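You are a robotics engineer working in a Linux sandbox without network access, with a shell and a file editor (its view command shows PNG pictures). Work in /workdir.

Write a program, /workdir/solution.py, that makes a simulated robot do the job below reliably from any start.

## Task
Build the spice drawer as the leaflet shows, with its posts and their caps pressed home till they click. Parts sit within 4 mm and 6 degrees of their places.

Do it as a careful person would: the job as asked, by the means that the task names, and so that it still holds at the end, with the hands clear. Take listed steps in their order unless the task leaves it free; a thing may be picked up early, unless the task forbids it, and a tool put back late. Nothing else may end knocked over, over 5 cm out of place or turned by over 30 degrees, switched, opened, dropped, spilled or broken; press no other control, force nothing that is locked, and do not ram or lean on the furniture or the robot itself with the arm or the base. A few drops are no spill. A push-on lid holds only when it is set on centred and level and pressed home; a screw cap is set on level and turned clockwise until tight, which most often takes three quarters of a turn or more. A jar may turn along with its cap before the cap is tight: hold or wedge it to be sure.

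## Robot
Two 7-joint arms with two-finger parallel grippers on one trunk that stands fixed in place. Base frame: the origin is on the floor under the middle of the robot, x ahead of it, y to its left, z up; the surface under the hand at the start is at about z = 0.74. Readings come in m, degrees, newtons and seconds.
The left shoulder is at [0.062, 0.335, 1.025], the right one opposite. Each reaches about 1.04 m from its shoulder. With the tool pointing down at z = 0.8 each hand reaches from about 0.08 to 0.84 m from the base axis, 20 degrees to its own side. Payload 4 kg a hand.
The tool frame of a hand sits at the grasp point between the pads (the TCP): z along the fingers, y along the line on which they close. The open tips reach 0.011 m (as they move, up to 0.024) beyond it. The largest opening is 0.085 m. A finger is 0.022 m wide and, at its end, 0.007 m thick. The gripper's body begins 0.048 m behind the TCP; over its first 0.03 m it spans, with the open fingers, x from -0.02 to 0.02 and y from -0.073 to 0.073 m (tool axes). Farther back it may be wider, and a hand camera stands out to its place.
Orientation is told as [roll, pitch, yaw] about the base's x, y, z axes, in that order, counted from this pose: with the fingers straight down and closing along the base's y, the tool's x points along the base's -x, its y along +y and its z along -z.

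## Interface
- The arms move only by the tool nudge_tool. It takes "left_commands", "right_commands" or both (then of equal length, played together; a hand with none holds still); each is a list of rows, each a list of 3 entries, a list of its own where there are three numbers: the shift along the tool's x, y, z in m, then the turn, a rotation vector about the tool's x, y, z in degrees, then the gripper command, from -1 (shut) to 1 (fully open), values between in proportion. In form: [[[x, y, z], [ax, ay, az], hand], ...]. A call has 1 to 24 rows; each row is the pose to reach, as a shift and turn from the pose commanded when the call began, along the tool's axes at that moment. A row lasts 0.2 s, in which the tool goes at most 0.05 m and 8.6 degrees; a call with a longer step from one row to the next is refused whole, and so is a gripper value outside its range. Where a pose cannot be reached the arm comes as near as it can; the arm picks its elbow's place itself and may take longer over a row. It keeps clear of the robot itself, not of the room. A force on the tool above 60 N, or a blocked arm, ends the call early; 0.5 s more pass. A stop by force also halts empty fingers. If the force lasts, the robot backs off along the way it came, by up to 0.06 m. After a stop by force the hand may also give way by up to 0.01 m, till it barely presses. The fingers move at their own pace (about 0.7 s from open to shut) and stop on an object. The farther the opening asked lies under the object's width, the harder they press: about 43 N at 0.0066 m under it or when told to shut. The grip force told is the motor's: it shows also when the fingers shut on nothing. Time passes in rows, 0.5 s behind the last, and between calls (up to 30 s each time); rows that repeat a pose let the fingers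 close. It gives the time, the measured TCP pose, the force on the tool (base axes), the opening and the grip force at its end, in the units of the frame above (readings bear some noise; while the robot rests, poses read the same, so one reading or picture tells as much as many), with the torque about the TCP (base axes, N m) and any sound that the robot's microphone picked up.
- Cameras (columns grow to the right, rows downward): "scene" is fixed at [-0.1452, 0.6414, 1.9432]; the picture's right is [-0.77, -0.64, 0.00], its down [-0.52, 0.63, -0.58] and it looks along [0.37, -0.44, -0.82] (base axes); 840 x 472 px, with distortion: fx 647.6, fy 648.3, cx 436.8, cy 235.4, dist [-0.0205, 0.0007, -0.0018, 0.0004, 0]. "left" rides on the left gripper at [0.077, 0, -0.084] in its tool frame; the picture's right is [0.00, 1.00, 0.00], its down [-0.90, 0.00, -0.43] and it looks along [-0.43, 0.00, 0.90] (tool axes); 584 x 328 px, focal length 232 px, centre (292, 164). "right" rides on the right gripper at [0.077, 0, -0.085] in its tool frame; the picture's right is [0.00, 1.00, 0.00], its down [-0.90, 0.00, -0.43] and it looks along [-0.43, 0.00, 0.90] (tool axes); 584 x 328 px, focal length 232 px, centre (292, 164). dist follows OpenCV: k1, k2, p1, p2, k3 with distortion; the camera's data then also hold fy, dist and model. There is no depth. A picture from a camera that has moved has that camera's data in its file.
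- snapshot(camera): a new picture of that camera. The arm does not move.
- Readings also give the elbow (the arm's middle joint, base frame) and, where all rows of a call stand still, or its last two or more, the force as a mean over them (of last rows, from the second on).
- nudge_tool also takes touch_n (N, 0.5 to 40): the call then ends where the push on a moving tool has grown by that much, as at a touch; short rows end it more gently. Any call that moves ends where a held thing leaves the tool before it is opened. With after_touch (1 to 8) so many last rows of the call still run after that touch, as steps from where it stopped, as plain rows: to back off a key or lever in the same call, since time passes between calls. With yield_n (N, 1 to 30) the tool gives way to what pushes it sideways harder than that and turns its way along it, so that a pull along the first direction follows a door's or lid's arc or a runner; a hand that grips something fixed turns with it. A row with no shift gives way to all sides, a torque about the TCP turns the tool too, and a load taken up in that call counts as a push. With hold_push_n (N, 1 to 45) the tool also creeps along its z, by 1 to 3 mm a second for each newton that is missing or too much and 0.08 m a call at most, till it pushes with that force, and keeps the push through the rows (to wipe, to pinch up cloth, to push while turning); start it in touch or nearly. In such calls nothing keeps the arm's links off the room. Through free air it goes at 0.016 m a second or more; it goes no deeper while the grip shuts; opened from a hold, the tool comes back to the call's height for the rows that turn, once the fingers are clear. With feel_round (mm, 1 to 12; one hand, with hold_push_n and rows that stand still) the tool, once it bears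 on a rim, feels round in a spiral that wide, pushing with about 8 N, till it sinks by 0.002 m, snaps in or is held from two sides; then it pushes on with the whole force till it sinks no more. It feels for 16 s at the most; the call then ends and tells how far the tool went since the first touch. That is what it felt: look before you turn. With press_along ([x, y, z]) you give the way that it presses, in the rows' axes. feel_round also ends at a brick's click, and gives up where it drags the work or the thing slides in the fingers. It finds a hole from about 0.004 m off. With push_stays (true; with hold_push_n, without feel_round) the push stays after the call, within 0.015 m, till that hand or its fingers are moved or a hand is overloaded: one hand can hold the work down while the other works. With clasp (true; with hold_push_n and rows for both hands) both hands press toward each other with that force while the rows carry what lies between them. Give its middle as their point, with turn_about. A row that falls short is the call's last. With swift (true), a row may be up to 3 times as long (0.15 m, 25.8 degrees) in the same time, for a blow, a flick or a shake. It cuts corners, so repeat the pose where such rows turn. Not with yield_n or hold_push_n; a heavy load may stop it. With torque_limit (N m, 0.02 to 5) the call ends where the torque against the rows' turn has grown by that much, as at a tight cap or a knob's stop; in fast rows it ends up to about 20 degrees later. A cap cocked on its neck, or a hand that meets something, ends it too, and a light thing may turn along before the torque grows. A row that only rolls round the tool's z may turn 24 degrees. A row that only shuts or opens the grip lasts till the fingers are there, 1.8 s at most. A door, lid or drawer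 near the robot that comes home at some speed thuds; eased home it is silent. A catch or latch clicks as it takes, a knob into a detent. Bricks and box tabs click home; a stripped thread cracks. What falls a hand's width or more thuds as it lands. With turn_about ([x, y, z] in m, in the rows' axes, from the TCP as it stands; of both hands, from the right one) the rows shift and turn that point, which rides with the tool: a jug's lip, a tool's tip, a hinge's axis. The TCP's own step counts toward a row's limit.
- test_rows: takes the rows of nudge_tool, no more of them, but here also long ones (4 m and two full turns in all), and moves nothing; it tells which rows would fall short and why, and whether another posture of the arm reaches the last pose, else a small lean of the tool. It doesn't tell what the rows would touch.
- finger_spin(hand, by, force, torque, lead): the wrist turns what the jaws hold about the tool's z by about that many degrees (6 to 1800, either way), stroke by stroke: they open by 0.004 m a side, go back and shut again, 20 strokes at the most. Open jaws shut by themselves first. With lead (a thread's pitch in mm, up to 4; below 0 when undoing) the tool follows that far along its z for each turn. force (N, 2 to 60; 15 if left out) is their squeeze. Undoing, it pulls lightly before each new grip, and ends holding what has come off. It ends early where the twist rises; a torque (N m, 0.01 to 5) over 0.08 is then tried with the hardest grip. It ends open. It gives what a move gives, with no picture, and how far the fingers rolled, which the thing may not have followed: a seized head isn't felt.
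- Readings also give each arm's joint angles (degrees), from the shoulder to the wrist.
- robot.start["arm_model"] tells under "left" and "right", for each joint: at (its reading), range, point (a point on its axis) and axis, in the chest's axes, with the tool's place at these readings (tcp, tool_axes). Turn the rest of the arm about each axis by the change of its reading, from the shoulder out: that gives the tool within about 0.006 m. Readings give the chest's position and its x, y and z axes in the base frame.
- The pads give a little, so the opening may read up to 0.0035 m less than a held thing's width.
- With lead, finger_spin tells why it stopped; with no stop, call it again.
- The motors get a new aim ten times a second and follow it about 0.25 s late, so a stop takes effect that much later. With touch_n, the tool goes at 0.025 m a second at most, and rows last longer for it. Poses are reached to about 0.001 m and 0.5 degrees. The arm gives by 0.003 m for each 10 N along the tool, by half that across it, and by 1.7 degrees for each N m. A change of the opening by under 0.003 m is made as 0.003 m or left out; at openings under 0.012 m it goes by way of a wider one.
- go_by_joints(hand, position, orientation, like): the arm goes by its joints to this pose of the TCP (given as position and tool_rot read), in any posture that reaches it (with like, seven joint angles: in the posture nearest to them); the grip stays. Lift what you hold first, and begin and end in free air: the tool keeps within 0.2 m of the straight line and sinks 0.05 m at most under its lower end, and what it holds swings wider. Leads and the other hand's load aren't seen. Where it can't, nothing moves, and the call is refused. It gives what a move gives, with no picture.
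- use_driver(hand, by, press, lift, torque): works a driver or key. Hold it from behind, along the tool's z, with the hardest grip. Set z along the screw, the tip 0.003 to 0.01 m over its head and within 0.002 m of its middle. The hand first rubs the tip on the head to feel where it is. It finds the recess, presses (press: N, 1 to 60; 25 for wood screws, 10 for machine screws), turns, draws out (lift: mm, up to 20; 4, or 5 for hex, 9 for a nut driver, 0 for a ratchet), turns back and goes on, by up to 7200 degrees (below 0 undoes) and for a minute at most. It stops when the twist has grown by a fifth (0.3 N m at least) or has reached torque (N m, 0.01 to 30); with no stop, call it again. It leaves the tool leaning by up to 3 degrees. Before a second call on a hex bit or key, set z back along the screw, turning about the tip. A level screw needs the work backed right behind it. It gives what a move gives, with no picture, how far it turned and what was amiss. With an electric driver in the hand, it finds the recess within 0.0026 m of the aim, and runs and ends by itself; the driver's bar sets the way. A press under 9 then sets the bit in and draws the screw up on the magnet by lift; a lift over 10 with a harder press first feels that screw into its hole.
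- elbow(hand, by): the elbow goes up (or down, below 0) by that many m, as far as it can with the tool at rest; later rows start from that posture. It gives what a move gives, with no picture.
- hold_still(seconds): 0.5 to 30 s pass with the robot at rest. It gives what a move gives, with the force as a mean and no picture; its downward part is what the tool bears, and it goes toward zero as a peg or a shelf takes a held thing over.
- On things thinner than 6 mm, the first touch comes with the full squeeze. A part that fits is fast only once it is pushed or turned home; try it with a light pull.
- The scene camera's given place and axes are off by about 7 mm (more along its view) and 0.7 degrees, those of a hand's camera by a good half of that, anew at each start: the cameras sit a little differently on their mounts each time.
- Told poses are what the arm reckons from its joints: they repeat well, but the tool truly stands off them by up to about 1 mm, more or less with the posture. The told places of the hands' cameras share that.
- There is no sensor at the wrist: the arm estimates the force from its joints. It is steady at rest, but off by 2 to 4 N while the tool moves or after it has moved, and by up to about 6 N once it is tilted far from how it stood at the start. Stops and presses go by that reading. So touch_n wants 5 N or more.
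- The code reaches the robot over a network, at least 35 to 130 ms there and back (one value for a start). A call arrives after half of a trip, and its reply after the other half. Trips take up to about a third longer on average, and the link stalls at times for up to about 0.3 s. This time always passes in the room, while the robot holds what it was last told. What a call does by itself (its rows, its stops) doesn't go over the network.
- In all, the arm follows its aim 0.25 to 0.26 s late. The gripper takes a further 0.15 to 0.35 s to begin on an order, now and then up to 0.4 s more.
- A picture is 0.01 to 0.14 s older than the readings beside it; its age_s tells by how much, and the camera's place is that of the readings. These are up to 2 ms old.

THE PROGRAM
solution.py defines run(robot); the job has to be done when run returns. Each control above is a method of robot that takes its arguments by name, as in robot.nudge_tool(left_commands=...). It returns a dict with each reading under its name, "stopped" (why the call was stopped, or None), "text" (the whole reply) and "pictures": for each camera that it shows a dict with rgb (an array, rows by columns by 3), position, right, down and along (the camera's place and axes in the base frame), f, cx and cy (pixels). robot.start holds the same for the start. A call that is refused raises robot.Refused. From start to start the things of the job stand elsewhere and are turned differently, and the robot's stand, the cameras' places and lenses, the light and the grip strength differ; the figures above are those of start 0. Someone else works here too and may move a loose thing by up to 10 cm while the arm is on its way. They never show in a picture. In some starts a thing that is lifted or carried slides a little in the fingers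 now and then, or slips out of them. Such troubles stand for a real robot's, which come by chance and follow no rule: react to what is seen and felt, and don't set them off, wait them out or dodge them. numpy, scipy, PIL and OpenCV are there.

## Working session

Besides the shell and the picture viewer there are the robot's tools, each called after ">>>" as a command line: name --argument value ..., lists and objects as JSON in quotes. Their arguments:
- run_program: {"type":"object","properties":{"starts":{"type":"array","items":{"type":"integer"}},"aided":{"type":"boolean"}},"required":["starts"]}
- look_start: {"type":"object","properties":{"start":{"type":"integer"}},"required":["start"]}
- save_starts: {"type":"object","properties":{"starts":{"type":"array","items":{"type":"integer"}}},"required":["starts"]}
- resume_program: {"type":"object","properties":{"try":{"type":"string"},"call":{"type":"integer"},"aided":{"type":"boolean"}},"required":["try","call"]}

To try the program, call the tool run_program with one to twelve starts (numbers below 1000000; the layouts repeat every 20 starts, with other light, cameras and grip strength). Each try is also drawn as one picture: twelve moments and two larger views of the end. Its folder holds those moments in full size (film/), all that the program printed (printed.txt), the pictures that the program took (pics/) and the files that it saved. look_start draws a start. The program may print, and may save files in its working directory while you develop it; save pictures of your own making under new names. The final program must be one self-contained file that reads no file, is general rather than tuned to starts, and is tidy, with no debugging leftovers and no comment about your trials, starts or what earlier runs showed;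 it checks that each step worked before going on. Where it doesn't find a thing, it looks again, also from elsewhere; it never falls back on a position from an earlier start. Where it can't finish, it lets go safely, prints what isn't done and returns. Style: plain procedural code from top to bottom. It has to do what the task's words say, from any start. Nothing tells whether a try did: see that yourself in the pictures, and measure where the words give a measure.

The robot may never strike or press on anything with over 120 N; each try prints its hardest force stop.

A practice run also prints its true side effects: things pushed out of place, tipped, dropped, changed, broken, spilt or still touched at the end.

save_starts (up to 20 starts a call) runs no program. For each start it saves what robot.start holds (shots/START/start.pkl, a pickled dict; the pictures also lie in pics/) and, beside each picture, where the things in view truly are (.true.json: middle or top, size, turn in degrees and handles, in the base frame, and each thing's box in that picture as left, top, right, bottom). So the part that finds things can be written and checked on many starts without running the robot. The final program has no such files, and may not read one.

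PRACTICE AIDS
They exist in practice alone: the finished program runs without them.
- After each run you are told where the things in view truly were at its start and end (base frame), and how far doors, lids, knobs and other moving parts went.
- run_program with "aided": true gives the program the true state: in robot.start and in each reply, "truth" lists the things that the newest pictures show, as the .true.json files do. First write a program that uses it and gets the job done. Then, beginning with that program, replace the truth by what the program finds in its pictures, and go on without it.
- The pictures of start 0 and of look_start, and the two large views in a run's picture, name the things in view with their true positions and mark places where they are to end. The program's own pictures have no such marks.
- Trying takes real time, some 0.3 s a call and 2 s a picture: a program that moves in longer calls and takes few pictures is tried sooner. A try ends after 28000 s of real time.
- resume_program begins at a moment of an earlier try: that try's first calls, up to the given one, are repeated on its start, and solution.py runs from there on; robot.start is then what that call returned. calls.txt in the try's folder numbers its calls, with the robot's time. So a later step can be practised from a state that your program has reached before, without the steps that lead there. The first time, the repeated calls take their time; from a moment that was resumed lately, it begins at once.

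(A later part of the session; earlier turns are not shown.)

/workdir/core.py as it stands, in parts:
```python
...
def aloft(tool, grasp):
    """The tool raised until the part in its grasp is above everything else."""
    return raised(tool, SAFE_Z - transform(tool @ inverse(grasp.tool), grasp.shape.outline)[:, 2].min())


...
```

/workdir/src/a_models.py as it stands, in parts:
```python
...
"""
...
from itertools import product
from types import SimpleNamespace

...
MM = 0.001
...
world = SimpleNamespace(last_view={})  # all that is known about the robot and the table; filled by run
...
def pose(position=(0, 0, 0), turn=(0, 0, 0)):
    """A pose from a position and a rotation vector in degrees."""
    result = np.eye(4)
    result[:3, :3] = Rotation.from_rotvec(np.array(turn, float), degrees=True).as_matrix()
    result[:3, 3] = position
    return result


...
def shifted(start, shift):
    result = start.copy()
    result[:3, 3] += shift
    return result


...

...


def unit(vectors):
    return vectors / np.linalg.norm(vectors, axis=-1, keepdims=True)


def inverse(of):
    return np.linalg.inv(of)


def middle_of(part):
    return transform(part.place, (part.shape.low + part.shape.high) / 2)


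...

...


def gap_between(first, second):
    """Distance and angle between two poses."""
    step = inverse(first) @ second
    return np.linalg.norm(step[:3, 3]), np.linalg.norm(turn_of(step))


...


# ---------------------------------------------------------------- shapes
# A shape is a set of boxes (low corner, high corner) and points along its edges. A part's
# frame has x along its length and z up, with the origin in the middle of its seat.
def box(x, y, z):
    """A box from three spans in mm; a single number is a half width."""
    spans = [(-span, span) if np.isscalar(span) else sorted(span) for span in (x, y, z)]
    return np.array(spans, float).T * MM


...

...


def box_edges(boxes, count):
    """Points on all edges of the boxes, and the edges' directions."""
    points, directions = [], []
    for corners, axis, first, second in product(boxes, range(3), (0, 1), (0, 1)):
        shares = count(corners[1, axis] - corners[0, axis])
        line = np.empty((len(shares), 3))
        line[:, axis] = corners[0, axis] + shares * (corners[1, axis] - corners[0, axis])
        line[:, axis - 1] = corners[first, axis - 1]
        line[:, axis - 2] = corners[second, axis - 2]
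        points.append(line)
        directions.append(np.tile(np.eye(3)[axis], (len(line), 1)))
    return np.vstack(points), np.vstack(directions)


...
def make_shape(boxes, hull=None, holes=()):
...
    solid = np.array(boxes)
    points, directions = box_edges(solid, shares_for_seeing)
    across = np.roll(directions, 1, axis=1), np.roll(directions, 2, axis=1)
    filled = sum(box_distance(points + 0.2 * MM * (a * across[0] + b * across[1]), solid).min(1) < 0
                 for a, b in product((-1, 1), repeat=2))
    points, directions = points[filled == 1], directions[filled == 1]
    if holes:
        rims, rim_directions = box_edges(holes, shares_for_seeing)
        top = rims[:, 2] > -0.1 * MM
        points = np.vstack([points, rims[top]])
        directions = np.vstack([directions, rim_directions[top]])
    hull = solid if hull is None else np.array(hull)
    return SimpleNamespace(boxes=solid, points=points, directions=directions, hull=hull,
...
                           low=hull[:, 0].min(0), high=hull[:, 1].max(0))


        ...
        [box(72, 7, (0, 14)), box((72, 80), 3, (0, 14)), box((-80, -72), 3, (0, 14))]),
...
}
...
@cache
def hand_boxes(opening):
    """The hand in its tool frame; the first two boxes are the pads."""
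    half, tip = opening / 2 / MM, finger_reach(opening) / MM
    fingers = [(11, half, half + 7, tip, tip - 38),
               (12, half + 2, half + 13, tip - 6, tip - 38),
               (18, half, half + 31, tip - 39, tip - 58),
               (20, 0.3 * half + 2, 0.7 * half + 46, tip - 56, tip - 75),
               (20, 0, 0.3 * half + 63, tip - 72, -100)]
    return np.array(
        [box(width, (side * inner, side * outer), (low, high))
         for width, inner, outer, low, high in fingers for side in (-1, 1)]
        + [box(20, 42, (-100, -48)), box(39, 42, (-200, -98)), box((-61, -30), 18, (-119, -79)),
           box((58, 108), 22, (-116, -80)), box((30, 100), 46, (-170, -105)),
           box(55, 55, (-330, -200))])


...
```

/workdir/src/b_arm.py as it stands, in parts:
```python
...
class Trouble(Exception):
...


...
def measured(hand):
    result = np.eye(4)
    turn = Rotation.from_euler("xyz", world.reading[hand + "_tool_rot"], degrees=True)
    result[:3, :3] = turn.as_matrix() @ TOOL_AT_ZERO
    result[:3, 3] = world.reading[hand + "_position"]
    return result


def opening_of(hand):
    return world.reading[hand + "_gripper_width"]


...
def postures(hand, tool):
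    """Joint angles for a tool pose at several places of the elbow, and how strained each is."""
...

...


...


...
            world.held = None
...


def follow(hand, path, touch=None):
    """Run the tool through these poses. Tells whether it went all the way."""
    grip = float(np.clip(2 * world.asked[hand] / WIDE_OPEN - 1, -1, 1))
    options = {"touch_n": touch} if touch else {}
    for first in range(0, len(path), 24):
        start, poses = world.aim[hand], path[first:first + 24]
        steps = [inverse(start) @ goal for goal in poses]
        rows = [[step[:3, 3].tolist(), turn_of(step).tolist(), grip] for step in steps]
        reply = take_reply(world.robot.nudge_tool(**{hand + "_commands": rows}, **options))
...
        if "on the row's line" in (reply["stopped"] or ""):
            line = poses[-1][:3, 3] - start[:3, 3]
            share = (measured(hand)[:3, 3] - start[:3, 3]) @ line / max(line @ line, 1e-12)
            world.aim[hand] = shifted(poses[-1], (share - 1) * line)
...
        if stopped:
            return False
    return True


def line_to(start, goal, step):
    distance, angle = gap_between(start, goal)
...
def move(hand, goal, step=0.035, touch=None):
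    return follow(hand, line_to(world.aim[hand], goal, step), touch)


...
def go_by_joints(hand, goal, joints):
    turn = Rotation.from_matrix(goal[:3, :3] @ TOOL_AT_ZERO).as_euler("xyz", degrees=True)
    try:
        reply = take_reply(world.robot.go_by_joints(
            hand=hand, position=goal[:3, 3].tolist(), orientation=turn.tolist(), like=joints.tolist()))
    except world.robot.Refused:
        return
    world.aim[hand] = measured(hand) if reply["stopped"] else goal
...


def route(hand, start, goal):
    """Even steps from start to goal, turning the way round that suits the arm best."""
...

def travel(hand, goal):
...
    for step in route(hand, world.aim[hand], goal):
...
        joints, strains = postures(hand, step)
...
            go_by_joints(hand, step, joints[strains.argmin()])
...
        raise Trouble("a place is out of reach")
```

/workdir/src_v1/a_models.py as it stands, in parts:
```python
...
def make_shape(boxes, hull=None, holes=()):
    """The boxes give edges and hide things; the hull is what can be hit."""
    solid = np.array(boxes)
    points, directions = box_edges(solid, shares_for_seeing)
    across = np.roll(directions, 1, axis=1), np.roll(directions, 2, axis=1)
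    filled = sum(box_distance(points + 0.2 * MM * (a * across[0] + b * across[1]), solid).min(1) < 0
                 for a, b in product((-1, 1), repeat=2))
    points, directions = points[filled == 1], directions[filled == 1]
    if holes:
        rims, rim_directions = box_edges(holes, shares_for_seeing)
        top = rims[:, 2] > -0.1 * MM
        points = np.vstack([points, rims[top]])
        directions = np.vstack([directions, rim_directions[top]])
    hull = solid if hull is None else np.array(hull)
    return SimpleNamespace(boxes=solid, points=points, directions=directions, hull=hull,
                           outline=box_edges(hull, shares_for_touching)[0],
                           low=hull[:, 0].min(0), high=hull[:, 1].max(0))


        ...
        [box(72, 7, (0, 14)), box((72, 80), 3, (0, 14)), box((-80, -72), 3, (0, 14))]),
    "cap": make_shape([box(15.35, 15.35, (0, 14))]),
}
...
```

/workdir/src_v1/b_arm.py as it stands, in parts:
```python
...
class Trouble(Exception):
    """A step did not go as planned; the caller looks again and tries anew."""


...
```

```bash
cd /workdir; grep "86\.[3-7]" a.txt; tail -3 a.txt
python3 - <<'EOF'
import re
def sub(f,a,b,n=1):
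    s=open(f).read(); assert s.count(a)>=1,(f,a); open(f,'w').write(s.replace(a,b) if n==0 else s.replace(a,b,n))
A='src/a_models.py'
sub(A,"from itertools import product\n","from functools import cache\nfrom itertools import product\n")
sub(A,'''def inverse(of):''','''def backed_off(tool):
    return tool @ pose((0, 0, -0.11))


def unit(vectors):
    return vectors / np.linalg.norm(vectors, axis=-1, keepdims=True)


def inverse(of):''')
sub(A,'''def gap_between(first''','''def tilt_of(tool):
    return np.degrees(np.arctan2(tool[2, 0], -tool[2, 2]))


def gap_between(first''')
sub(A,'''# ---------------------------------------------------------------- shapes
''','''QUARTER_TURNS = [pose(turn=turn) for turn in Rotation.create_group("O").as_rotvec(degrees=True)]
FACES = [pose(turn=turn) for turn in (  # each brings another face of a part to the top
    (0, 0, 0), (90, 0, 0), (-90, 0, 0), (0, 90, 0), (0, -90, 0), (180, 0, 0))]


# ---------------------------------------------------------------- shapes
''')
sub(A,'''def box_edges(boxes, count):''','''def box_corners(boxes):
    upper = np.array(list(product((False, True), repeat=3)))
    return np.where(upper, boxes[:, 1, None], boxes[:, 0, None]).reshape(-1, 3)


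def box_edges(boxes, count):''')
sub(A,'''"""The boxes give edges and hide things; the hull is what can be hit."""''','''"""The boxes give edges and hide things; the hull is what can be hit, its first box the body."""''')
sub(A,'''outline=box_edges(hull, shares_for_touching)[0],
''','''outline=box_edges(hull, shares_for_touching)[0], corners=box_corners(hull),
''')
sub(A,'''"cap": make_shape([box(15.35, 15.35, (0, 14))]),''','''"cap": make_shape([box(15.35, 15.35, (0, 14))], holes=[box(12.35, 12.35, (-1, 0))]),''')
sub(A,'''def hand_boxes(opening):''','''@cache
def hand_boxes(opening):''')

B='src/b_arm.py'
sub(B,'''    """A step did not go as planned; the caller looks again and tries anew."""
''','''    """A step did not go as planned. It tells why, and may name a point to look at."""
''')
sub(B,'''        if "on the row's line" in (reply["stopped"] or ""):
            line = poses[-1][:3, 3] - start[:3, 3]
            share = (measured(hand)[:3, 3] - start[:3, 3]) @ line / max(line @ line, 1e-12)
            world.aim[hand] = shifted(poses[-1], (share - 1) * line)
            return False
        if reply["stopped"] or "out of reach" in reply["text"]:
            world.aim[hand] = measured(hand)
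            return False
        world.aim[hand] = poses[-1]
    return True
''','''        stopped = reply["stopped"] or "out of reach" in reply["text"]
        world.aim[hand] = measured(hand) if stopped else poses[-1]
        if "on the row's line" in (reply["stopped"] or ""):
            line = poses[-1][:3, 3] - start[:3, 3]
            share = (measured(hand)[:3, 3] - start[:3, 3]) @ line / max(line @ line, 1e-12)
            world.aim[hand] = shifted(poses[-1], (share - 1) * line)
        check_hold()
        if stopped:
            return False
    return True
''')
sub(B,'''    world.aim[hand] = measured(hand) if reply["stopped"] else goal
    return not reply["stopped"]
''','''    world.aim[hand] = measured(hand) if reply["stopped"] else goal
    check_hold()
    if reply["stopped"]:
        raise Trouble(reply["stopped"])
''')
sub(B,'''    except world.robot.Refused:
        return False
''','''    except world.robot.Refused:
        return
''')
sub(B,'''def follow(hand, path, touch=None):''','''def holds(hand):
    return world.held is not None and world.held.hand == hand


def grips(plan):
    return plan.grasp.width - 3.5 * MM < opening_of(plan.hand) < plan.grasp.width + 2 * MM


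def check_hold():
    """Follow the part that is held, and notice when it has slipped out."""
    if plan := world.held:
        plan.part.place = measured(plan.hand) @ inverse(plan.grasp.tool)
        if not grips(plan):
            world.held = None
            lose(plan.part)
            raise Trouble(f"the {plan.part.kind} has slipped out", middle_of(plan.part))


def follow(hand, path, touch=None):''')
s=open(B).read()
i=s.index('def travel(hand, goal):')
s=s[:i]+'''def travel(hand, goal):
    """Go through free air, in a good posture all the way, with a load above all else."""
    for step in route(hand, world.aim[hand], goal):
        if holds(hand):
            step = max(step, aloft(step, world.held.grasp), key=lambda tool: tool[2, 3])
        joints, strains = postures(hand, step)
        if np.isfinite(strains.min()):
            go_by_joints(hand, step, joints[strains.argmin()])
    if gap_between(world.aim[hand], step)[0] > MM and not move(hand, step):
        raise Trouble("a place is out of reach")
'''
open(B,'w').write(s)
EOF
grep -h -B1 -A3 "left the tool" runs/014_*/replies.txt | cut -c1-230 | head -40
```

```text
P 86.3 short divider err    0.6 sc 0.60 sh 0.74 n  791 m  332 like 0.35 col -1.76  0.78 low 0.749 d 0.02 [-0.21  0.03  0.98] [268, 268, 333, 333] 2+9s
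N 86.3 short divider err  118.7 sc 0.35 sh 0.45 n  614 m   83 like 0.05 col -0.25  0.07 low 0.771 d 0.14 [ 0.   -0.3  -0.95]  
N 86.3 post          err  140.6 sc 0.32 sh 0.35 n  488 m   19 like 0.02 col -1.13  0.73 low 0.739 d 0.18 [-0.32 -0.94 -0.09]  
P 86.4 short divider err    1.1 sc 0.74 sh 0.73 n  801 m  333 like 0.53 col -1.38  0.46 low 0.759 d 0.00 [-0.01 -0.01  1.  ] [274, 274, 334, 334] 3+10s
N 86.4 short divider err  254.6 sc 0.31 sh 0.54 n  629 m  139 like 0.61 col -0.46  0.40 low 0.740 d 0.25 [-0.   -0.98  0.19]  
N 86.4 long divider  err  200.7 sc 0.33 sh 0.47 n 1100 m  168 like 0.04 col -0.19  0.05 low 0.743 d 0.20 [0.   0.85 0.53]  
P 86.5 short divider err    0.8 sc 0.83 sh 0.87 n  776 m  429 like 0.63 col -1.11  0.37 low 0.757 d 0.03 [-0.    1.    0.02] [318, 318, 430, 430] 3+9s
N 86.5 short divider err  139.1 sc 0.42 sh 0.52 n  634 m  127 like 0.08 col -0.38  0.09 low 0.740 d 0.22 [-0.01 -0.95  0.3 ]  
N 86.5 long rail     err  158.3 sc 0.33 sh 0.53 n  389 m   83 like 0.71 col -0.25  0.08 low 0.745 d 0.18 [-0.   -0.83 -0.56]  
P 86.6 long divider  err    0.5 sc 0.65 sh 0.86 n  930 m  504 like 0.46 col -1.43  0.57 low 0.759 d 0.03 [-0.22  0.32  0.92] [358, 358, 504, 504] 2+8s
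N 86.6 long divider  err  290.3 sc 0.43 sh 0.44 n  973 m  122 like 0.31 col -0.34  0.26 low 0.737 d 0.26 [ 0.01 -0.95  0.3 ]  
N 86.6 post          err  118.6 sc 0.32 sh 0.36 n 1274 m   50 like 0.02 col -1.06  0.53 low 0.736 d 0.12 [ 1.   -0.04 -0.02]  
P 86.7 long rail     err    0.8 sc 0.65 sh 0.82 n  618 m  313 like 0.73 col -0.37 -0.06 low 0.767 d 0.00 [0.02 0.03 1.  ] [313, 313, 313, 313] 3+7s
N 86.7 long rail     err  287.6 sc 0.24 sh 0.53 n  337 m   72 like 0.11 col -0.24  0.33 low 0.732 d 0.28 [ 0.01  0.54 -0.84]  
N 86.7 long divider  err  341.6 sc 0.30 sh 0.56 n  825 m  198 like 0.13 col -0.63  0.12 low 0.736 d 0.34 [0.   0.84 0.55]  
P 86.7 long rail     err    0.8 sc 0.65 sh 0.82 n  618 m  313 like 0.73 col -0.37 -0.06 low 0.767 d 0.00 [0.02 0.03 1.  ] [313, 313, 313, 313] 3+7s
N 86.7 long rail     err  287.6 sc 0.24 sh 0.53 n  337 m   72 like 0.11 col -0.24  0.33 low 0.732 d 0.28 [ 0.01  0.54 -0.84]  
N 86.7 long divider  err  341.6 sc 0.30 sh 0.56 n  825 m  198 like 0.13 col -0.63  0.12 low 0.736 d 0.34 [0.   0.84 0.55]  
577 913.1 nudge left [0.546, 0.2802, 0.9215] [1.4, -1.2, 0.8] [0.13, 0.16, -0.07] 0.0048 45.3 
578 914.5 go_by left [0.5473, 0.2206, 0.9215] [0.5, -1.9, -0.3] [0.39, -0.1, 0.03] 0.0 39.0 stopped (left hand): the held thing left the tool; the commanded pose is now the measured one heard: thud
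579 915.8 nudge left [0.5481, 0.2218, 0.921] [-0.6, -1.8, 0.1] [0.26, -0.15, 0.0] 0.0401 0.1 
580 917.0 nudge left [0.5485, 0.2222, 0.9699] [0.0, -0.5, -0.8] [0.15, -0.16, -0.05] 0.0401 0.2 
581 917.7 go_by right [0.3302, -0.4996, 1.0799] [0.8, -1.1, 0.4] [0.13, 0.01, 0.17] 0.0209 0.0 
--
163 308.6 nudge right [0.7893, 0.106, 0.8444] [1.3, 1.0, -1.9] [-0.05, -0.01, 0.22] 0.0241 46.7 
164 309.8 nudge right [0.7918, 0.1087, 0.7775] [2.3, -1.0, 3.0] [0.01, 0.12, 0.11] 0.0 35.6 stopped in row 1 (right hand): the held thing left the tool; the commanded pose is now the measured one heard: snap, thud, thud, thud, thu
165 310.6 nudge right [0.7874, 0.1057, 0.7653] [0.7, -1.1, 0.4] [-0.05, -0.11, 0.01] 0.0 35.2 
166 312.0 nudge right [0.7929, 0.0998, 0.7688] [1.8, -8.3, 3.2] [0.22, 0.08, 0.13] 0.0395 0.1 
167 314.7 nudge right [0.7884, 0.1097, 0.9488] [1.6, -0.5, 0.2] [0.12, -0.04, 0.11] 0.0399 0.0 
--
202 379.5 nudge left [0.5571, -0.3265, 0.8378] [0.8, 0.7, 2.0] [0.18, -0.15, -0.07] 0.0241 46.9 
203 380.8 nudge left [0.5568, -0.327, 0.9124] [-0.4, 0.2, 1.8] [0.02, -0.3, -0.03] 0.0 34.4 stopped in row 5 (left hand): the held thing left the tool; the commanded pose is now the measured one
204 382.2 nudge left [0.5568, -0.327, 0.9123] [-0.3, 1.3, 1.1] [-0.18, -0.34, -0.05] 0.0399 0.0 
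205 383.5 nudge left [0.5566, -0.327, 0.97] [-1.2, 0.8, 2.4] [0.21, -0.47, 0.15] 0.0399 0.0 
206 384.3 go_by right [0.3298, -0.5002, 1.0799] [1.2, -0.2, 1.1] [0.07, 0.23, -0.11] 0.0399 0.0 
--
276 479.5 nudge left [0.6431, 0.1758, 0.8149] [0.5, 0.4, 0.7] [0.12, -0.07, 0.09] 0.006 45.0 
277 481.0 nudge left [0.6424, 0.1758, 0.8936] [1.3, -0.3, -0.5] [0.03, 0.16, 0.1] 0.0 37.1 stopped in row 5 (left hand): the held thing left the tool; the commanded pose is now the measured one
278 482.2 nudge left [0.6426, 0.1757, 0.8937] [1.3, -0.6, -0.1] [0.07, 0.17, 0.11] 0.04 0.0 
279 483.6 nudge left [0.6425, 0.176, 0.9701] [0.0, 0.3, -0.8] [-0.03, -0.13, -0.08] 0.04 0.1 
280 484.4 go_by right [0.3299, -0.5, 1.08] [0.1, -0.5, -0.3] [-0.12, -0.14, 0.13] 0.0405 0.1 
--
427 698.8 nudge right [0.5931, -0.3052, 0.795] [-0.2, 1.2, 2.0] [-0.06, -0.26, 0.0] 0.0047 36.1 
428 700.2 nudge right [0.5935, -0.3057, 0.8823] [-1.4, -0.6, -0.4] [0.12, -0.31, 0.01] 0.0 30.9 stopped in row 5 (right hand): the held thing left the tool; the commanded pose is now the measured one
429 701.5 nudge right [0.5935, -0.3058, 0.8823] [-1.5, -0.4, -0.8] [0.11, -0.33, 0.01] 0.04 0.0 
430 703.0 nudge right [0.5934, -0.3059, 0.9706] [-0.2, 0.0, 0.7] [0.13, -0.25, -0.15] 0.04 0.1 
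431 703.8 go_by left [0.3306, 0.4997, 1.0802] [-0.3, 0.4, -1.4] [0.01, -0.15, -0.08] 0.022 0.1 
--
595 960.3 nudge left [0.5473, 0.3301, 0.7952] [-0.4, -1.1, 2.3] [0.19, -0.01, 0.12] 0.0047 35.6 
596 961.9 nudge left [0.5463, 0.3299, 0.8818] [0.3, 1.0, -1.5] [-0.17, 0.04, -0.1] 0.0 30.7 stopped in row 5 (left hand): the held thing left the tool; the commanded pose is now the measured one
597 963.2 nudge left [0.5464, 0.3299, 0.8819] [0.4, 0.9, -1.2] [-0.14, 0.05, -0.08] 0.04 0.1 
598 964.9 nudge left [0.5465, 0.33, 0.9704] [-0.2, -0.7, 0.0] [0.16, -0.07, 0.01] 0.04 0.1 
599 965.6 go_by right [0.3297, -0.4994, 1.0806] [0.2, 0.0, 2.6] [0.13, 0.02, -0.04] 0.0208 0.0 
--
678 1086.2 go_by left [0.5941, 0.3032, 0.8981] [-0.6, 0.2, -1.5] [0.11, -0.01, -0.08] 0.0139 37.8 
679 1087.7 go_by left [0.5959, 0.2373, 0.8967] [0.2, -4.3, 0.2] [0.52, 0.28, 0.14] 0.0 30.4 stopped (left hand): the held thing left the tool; the commanded pose is now the measured one heard: thud
680 1089.7 nudge left [0.5956, 0.237, 0.8979] [0.7, -1.1, 0.7] [0.2, 0.25, 0.05] 0.04 0.1 
681 1091.0 nudge left [0.5957, 0.2421, 0.9716] [-0.4, 0.7, -1.3] [0.03, 0.0, -0.06] 0.04 0.1 
```

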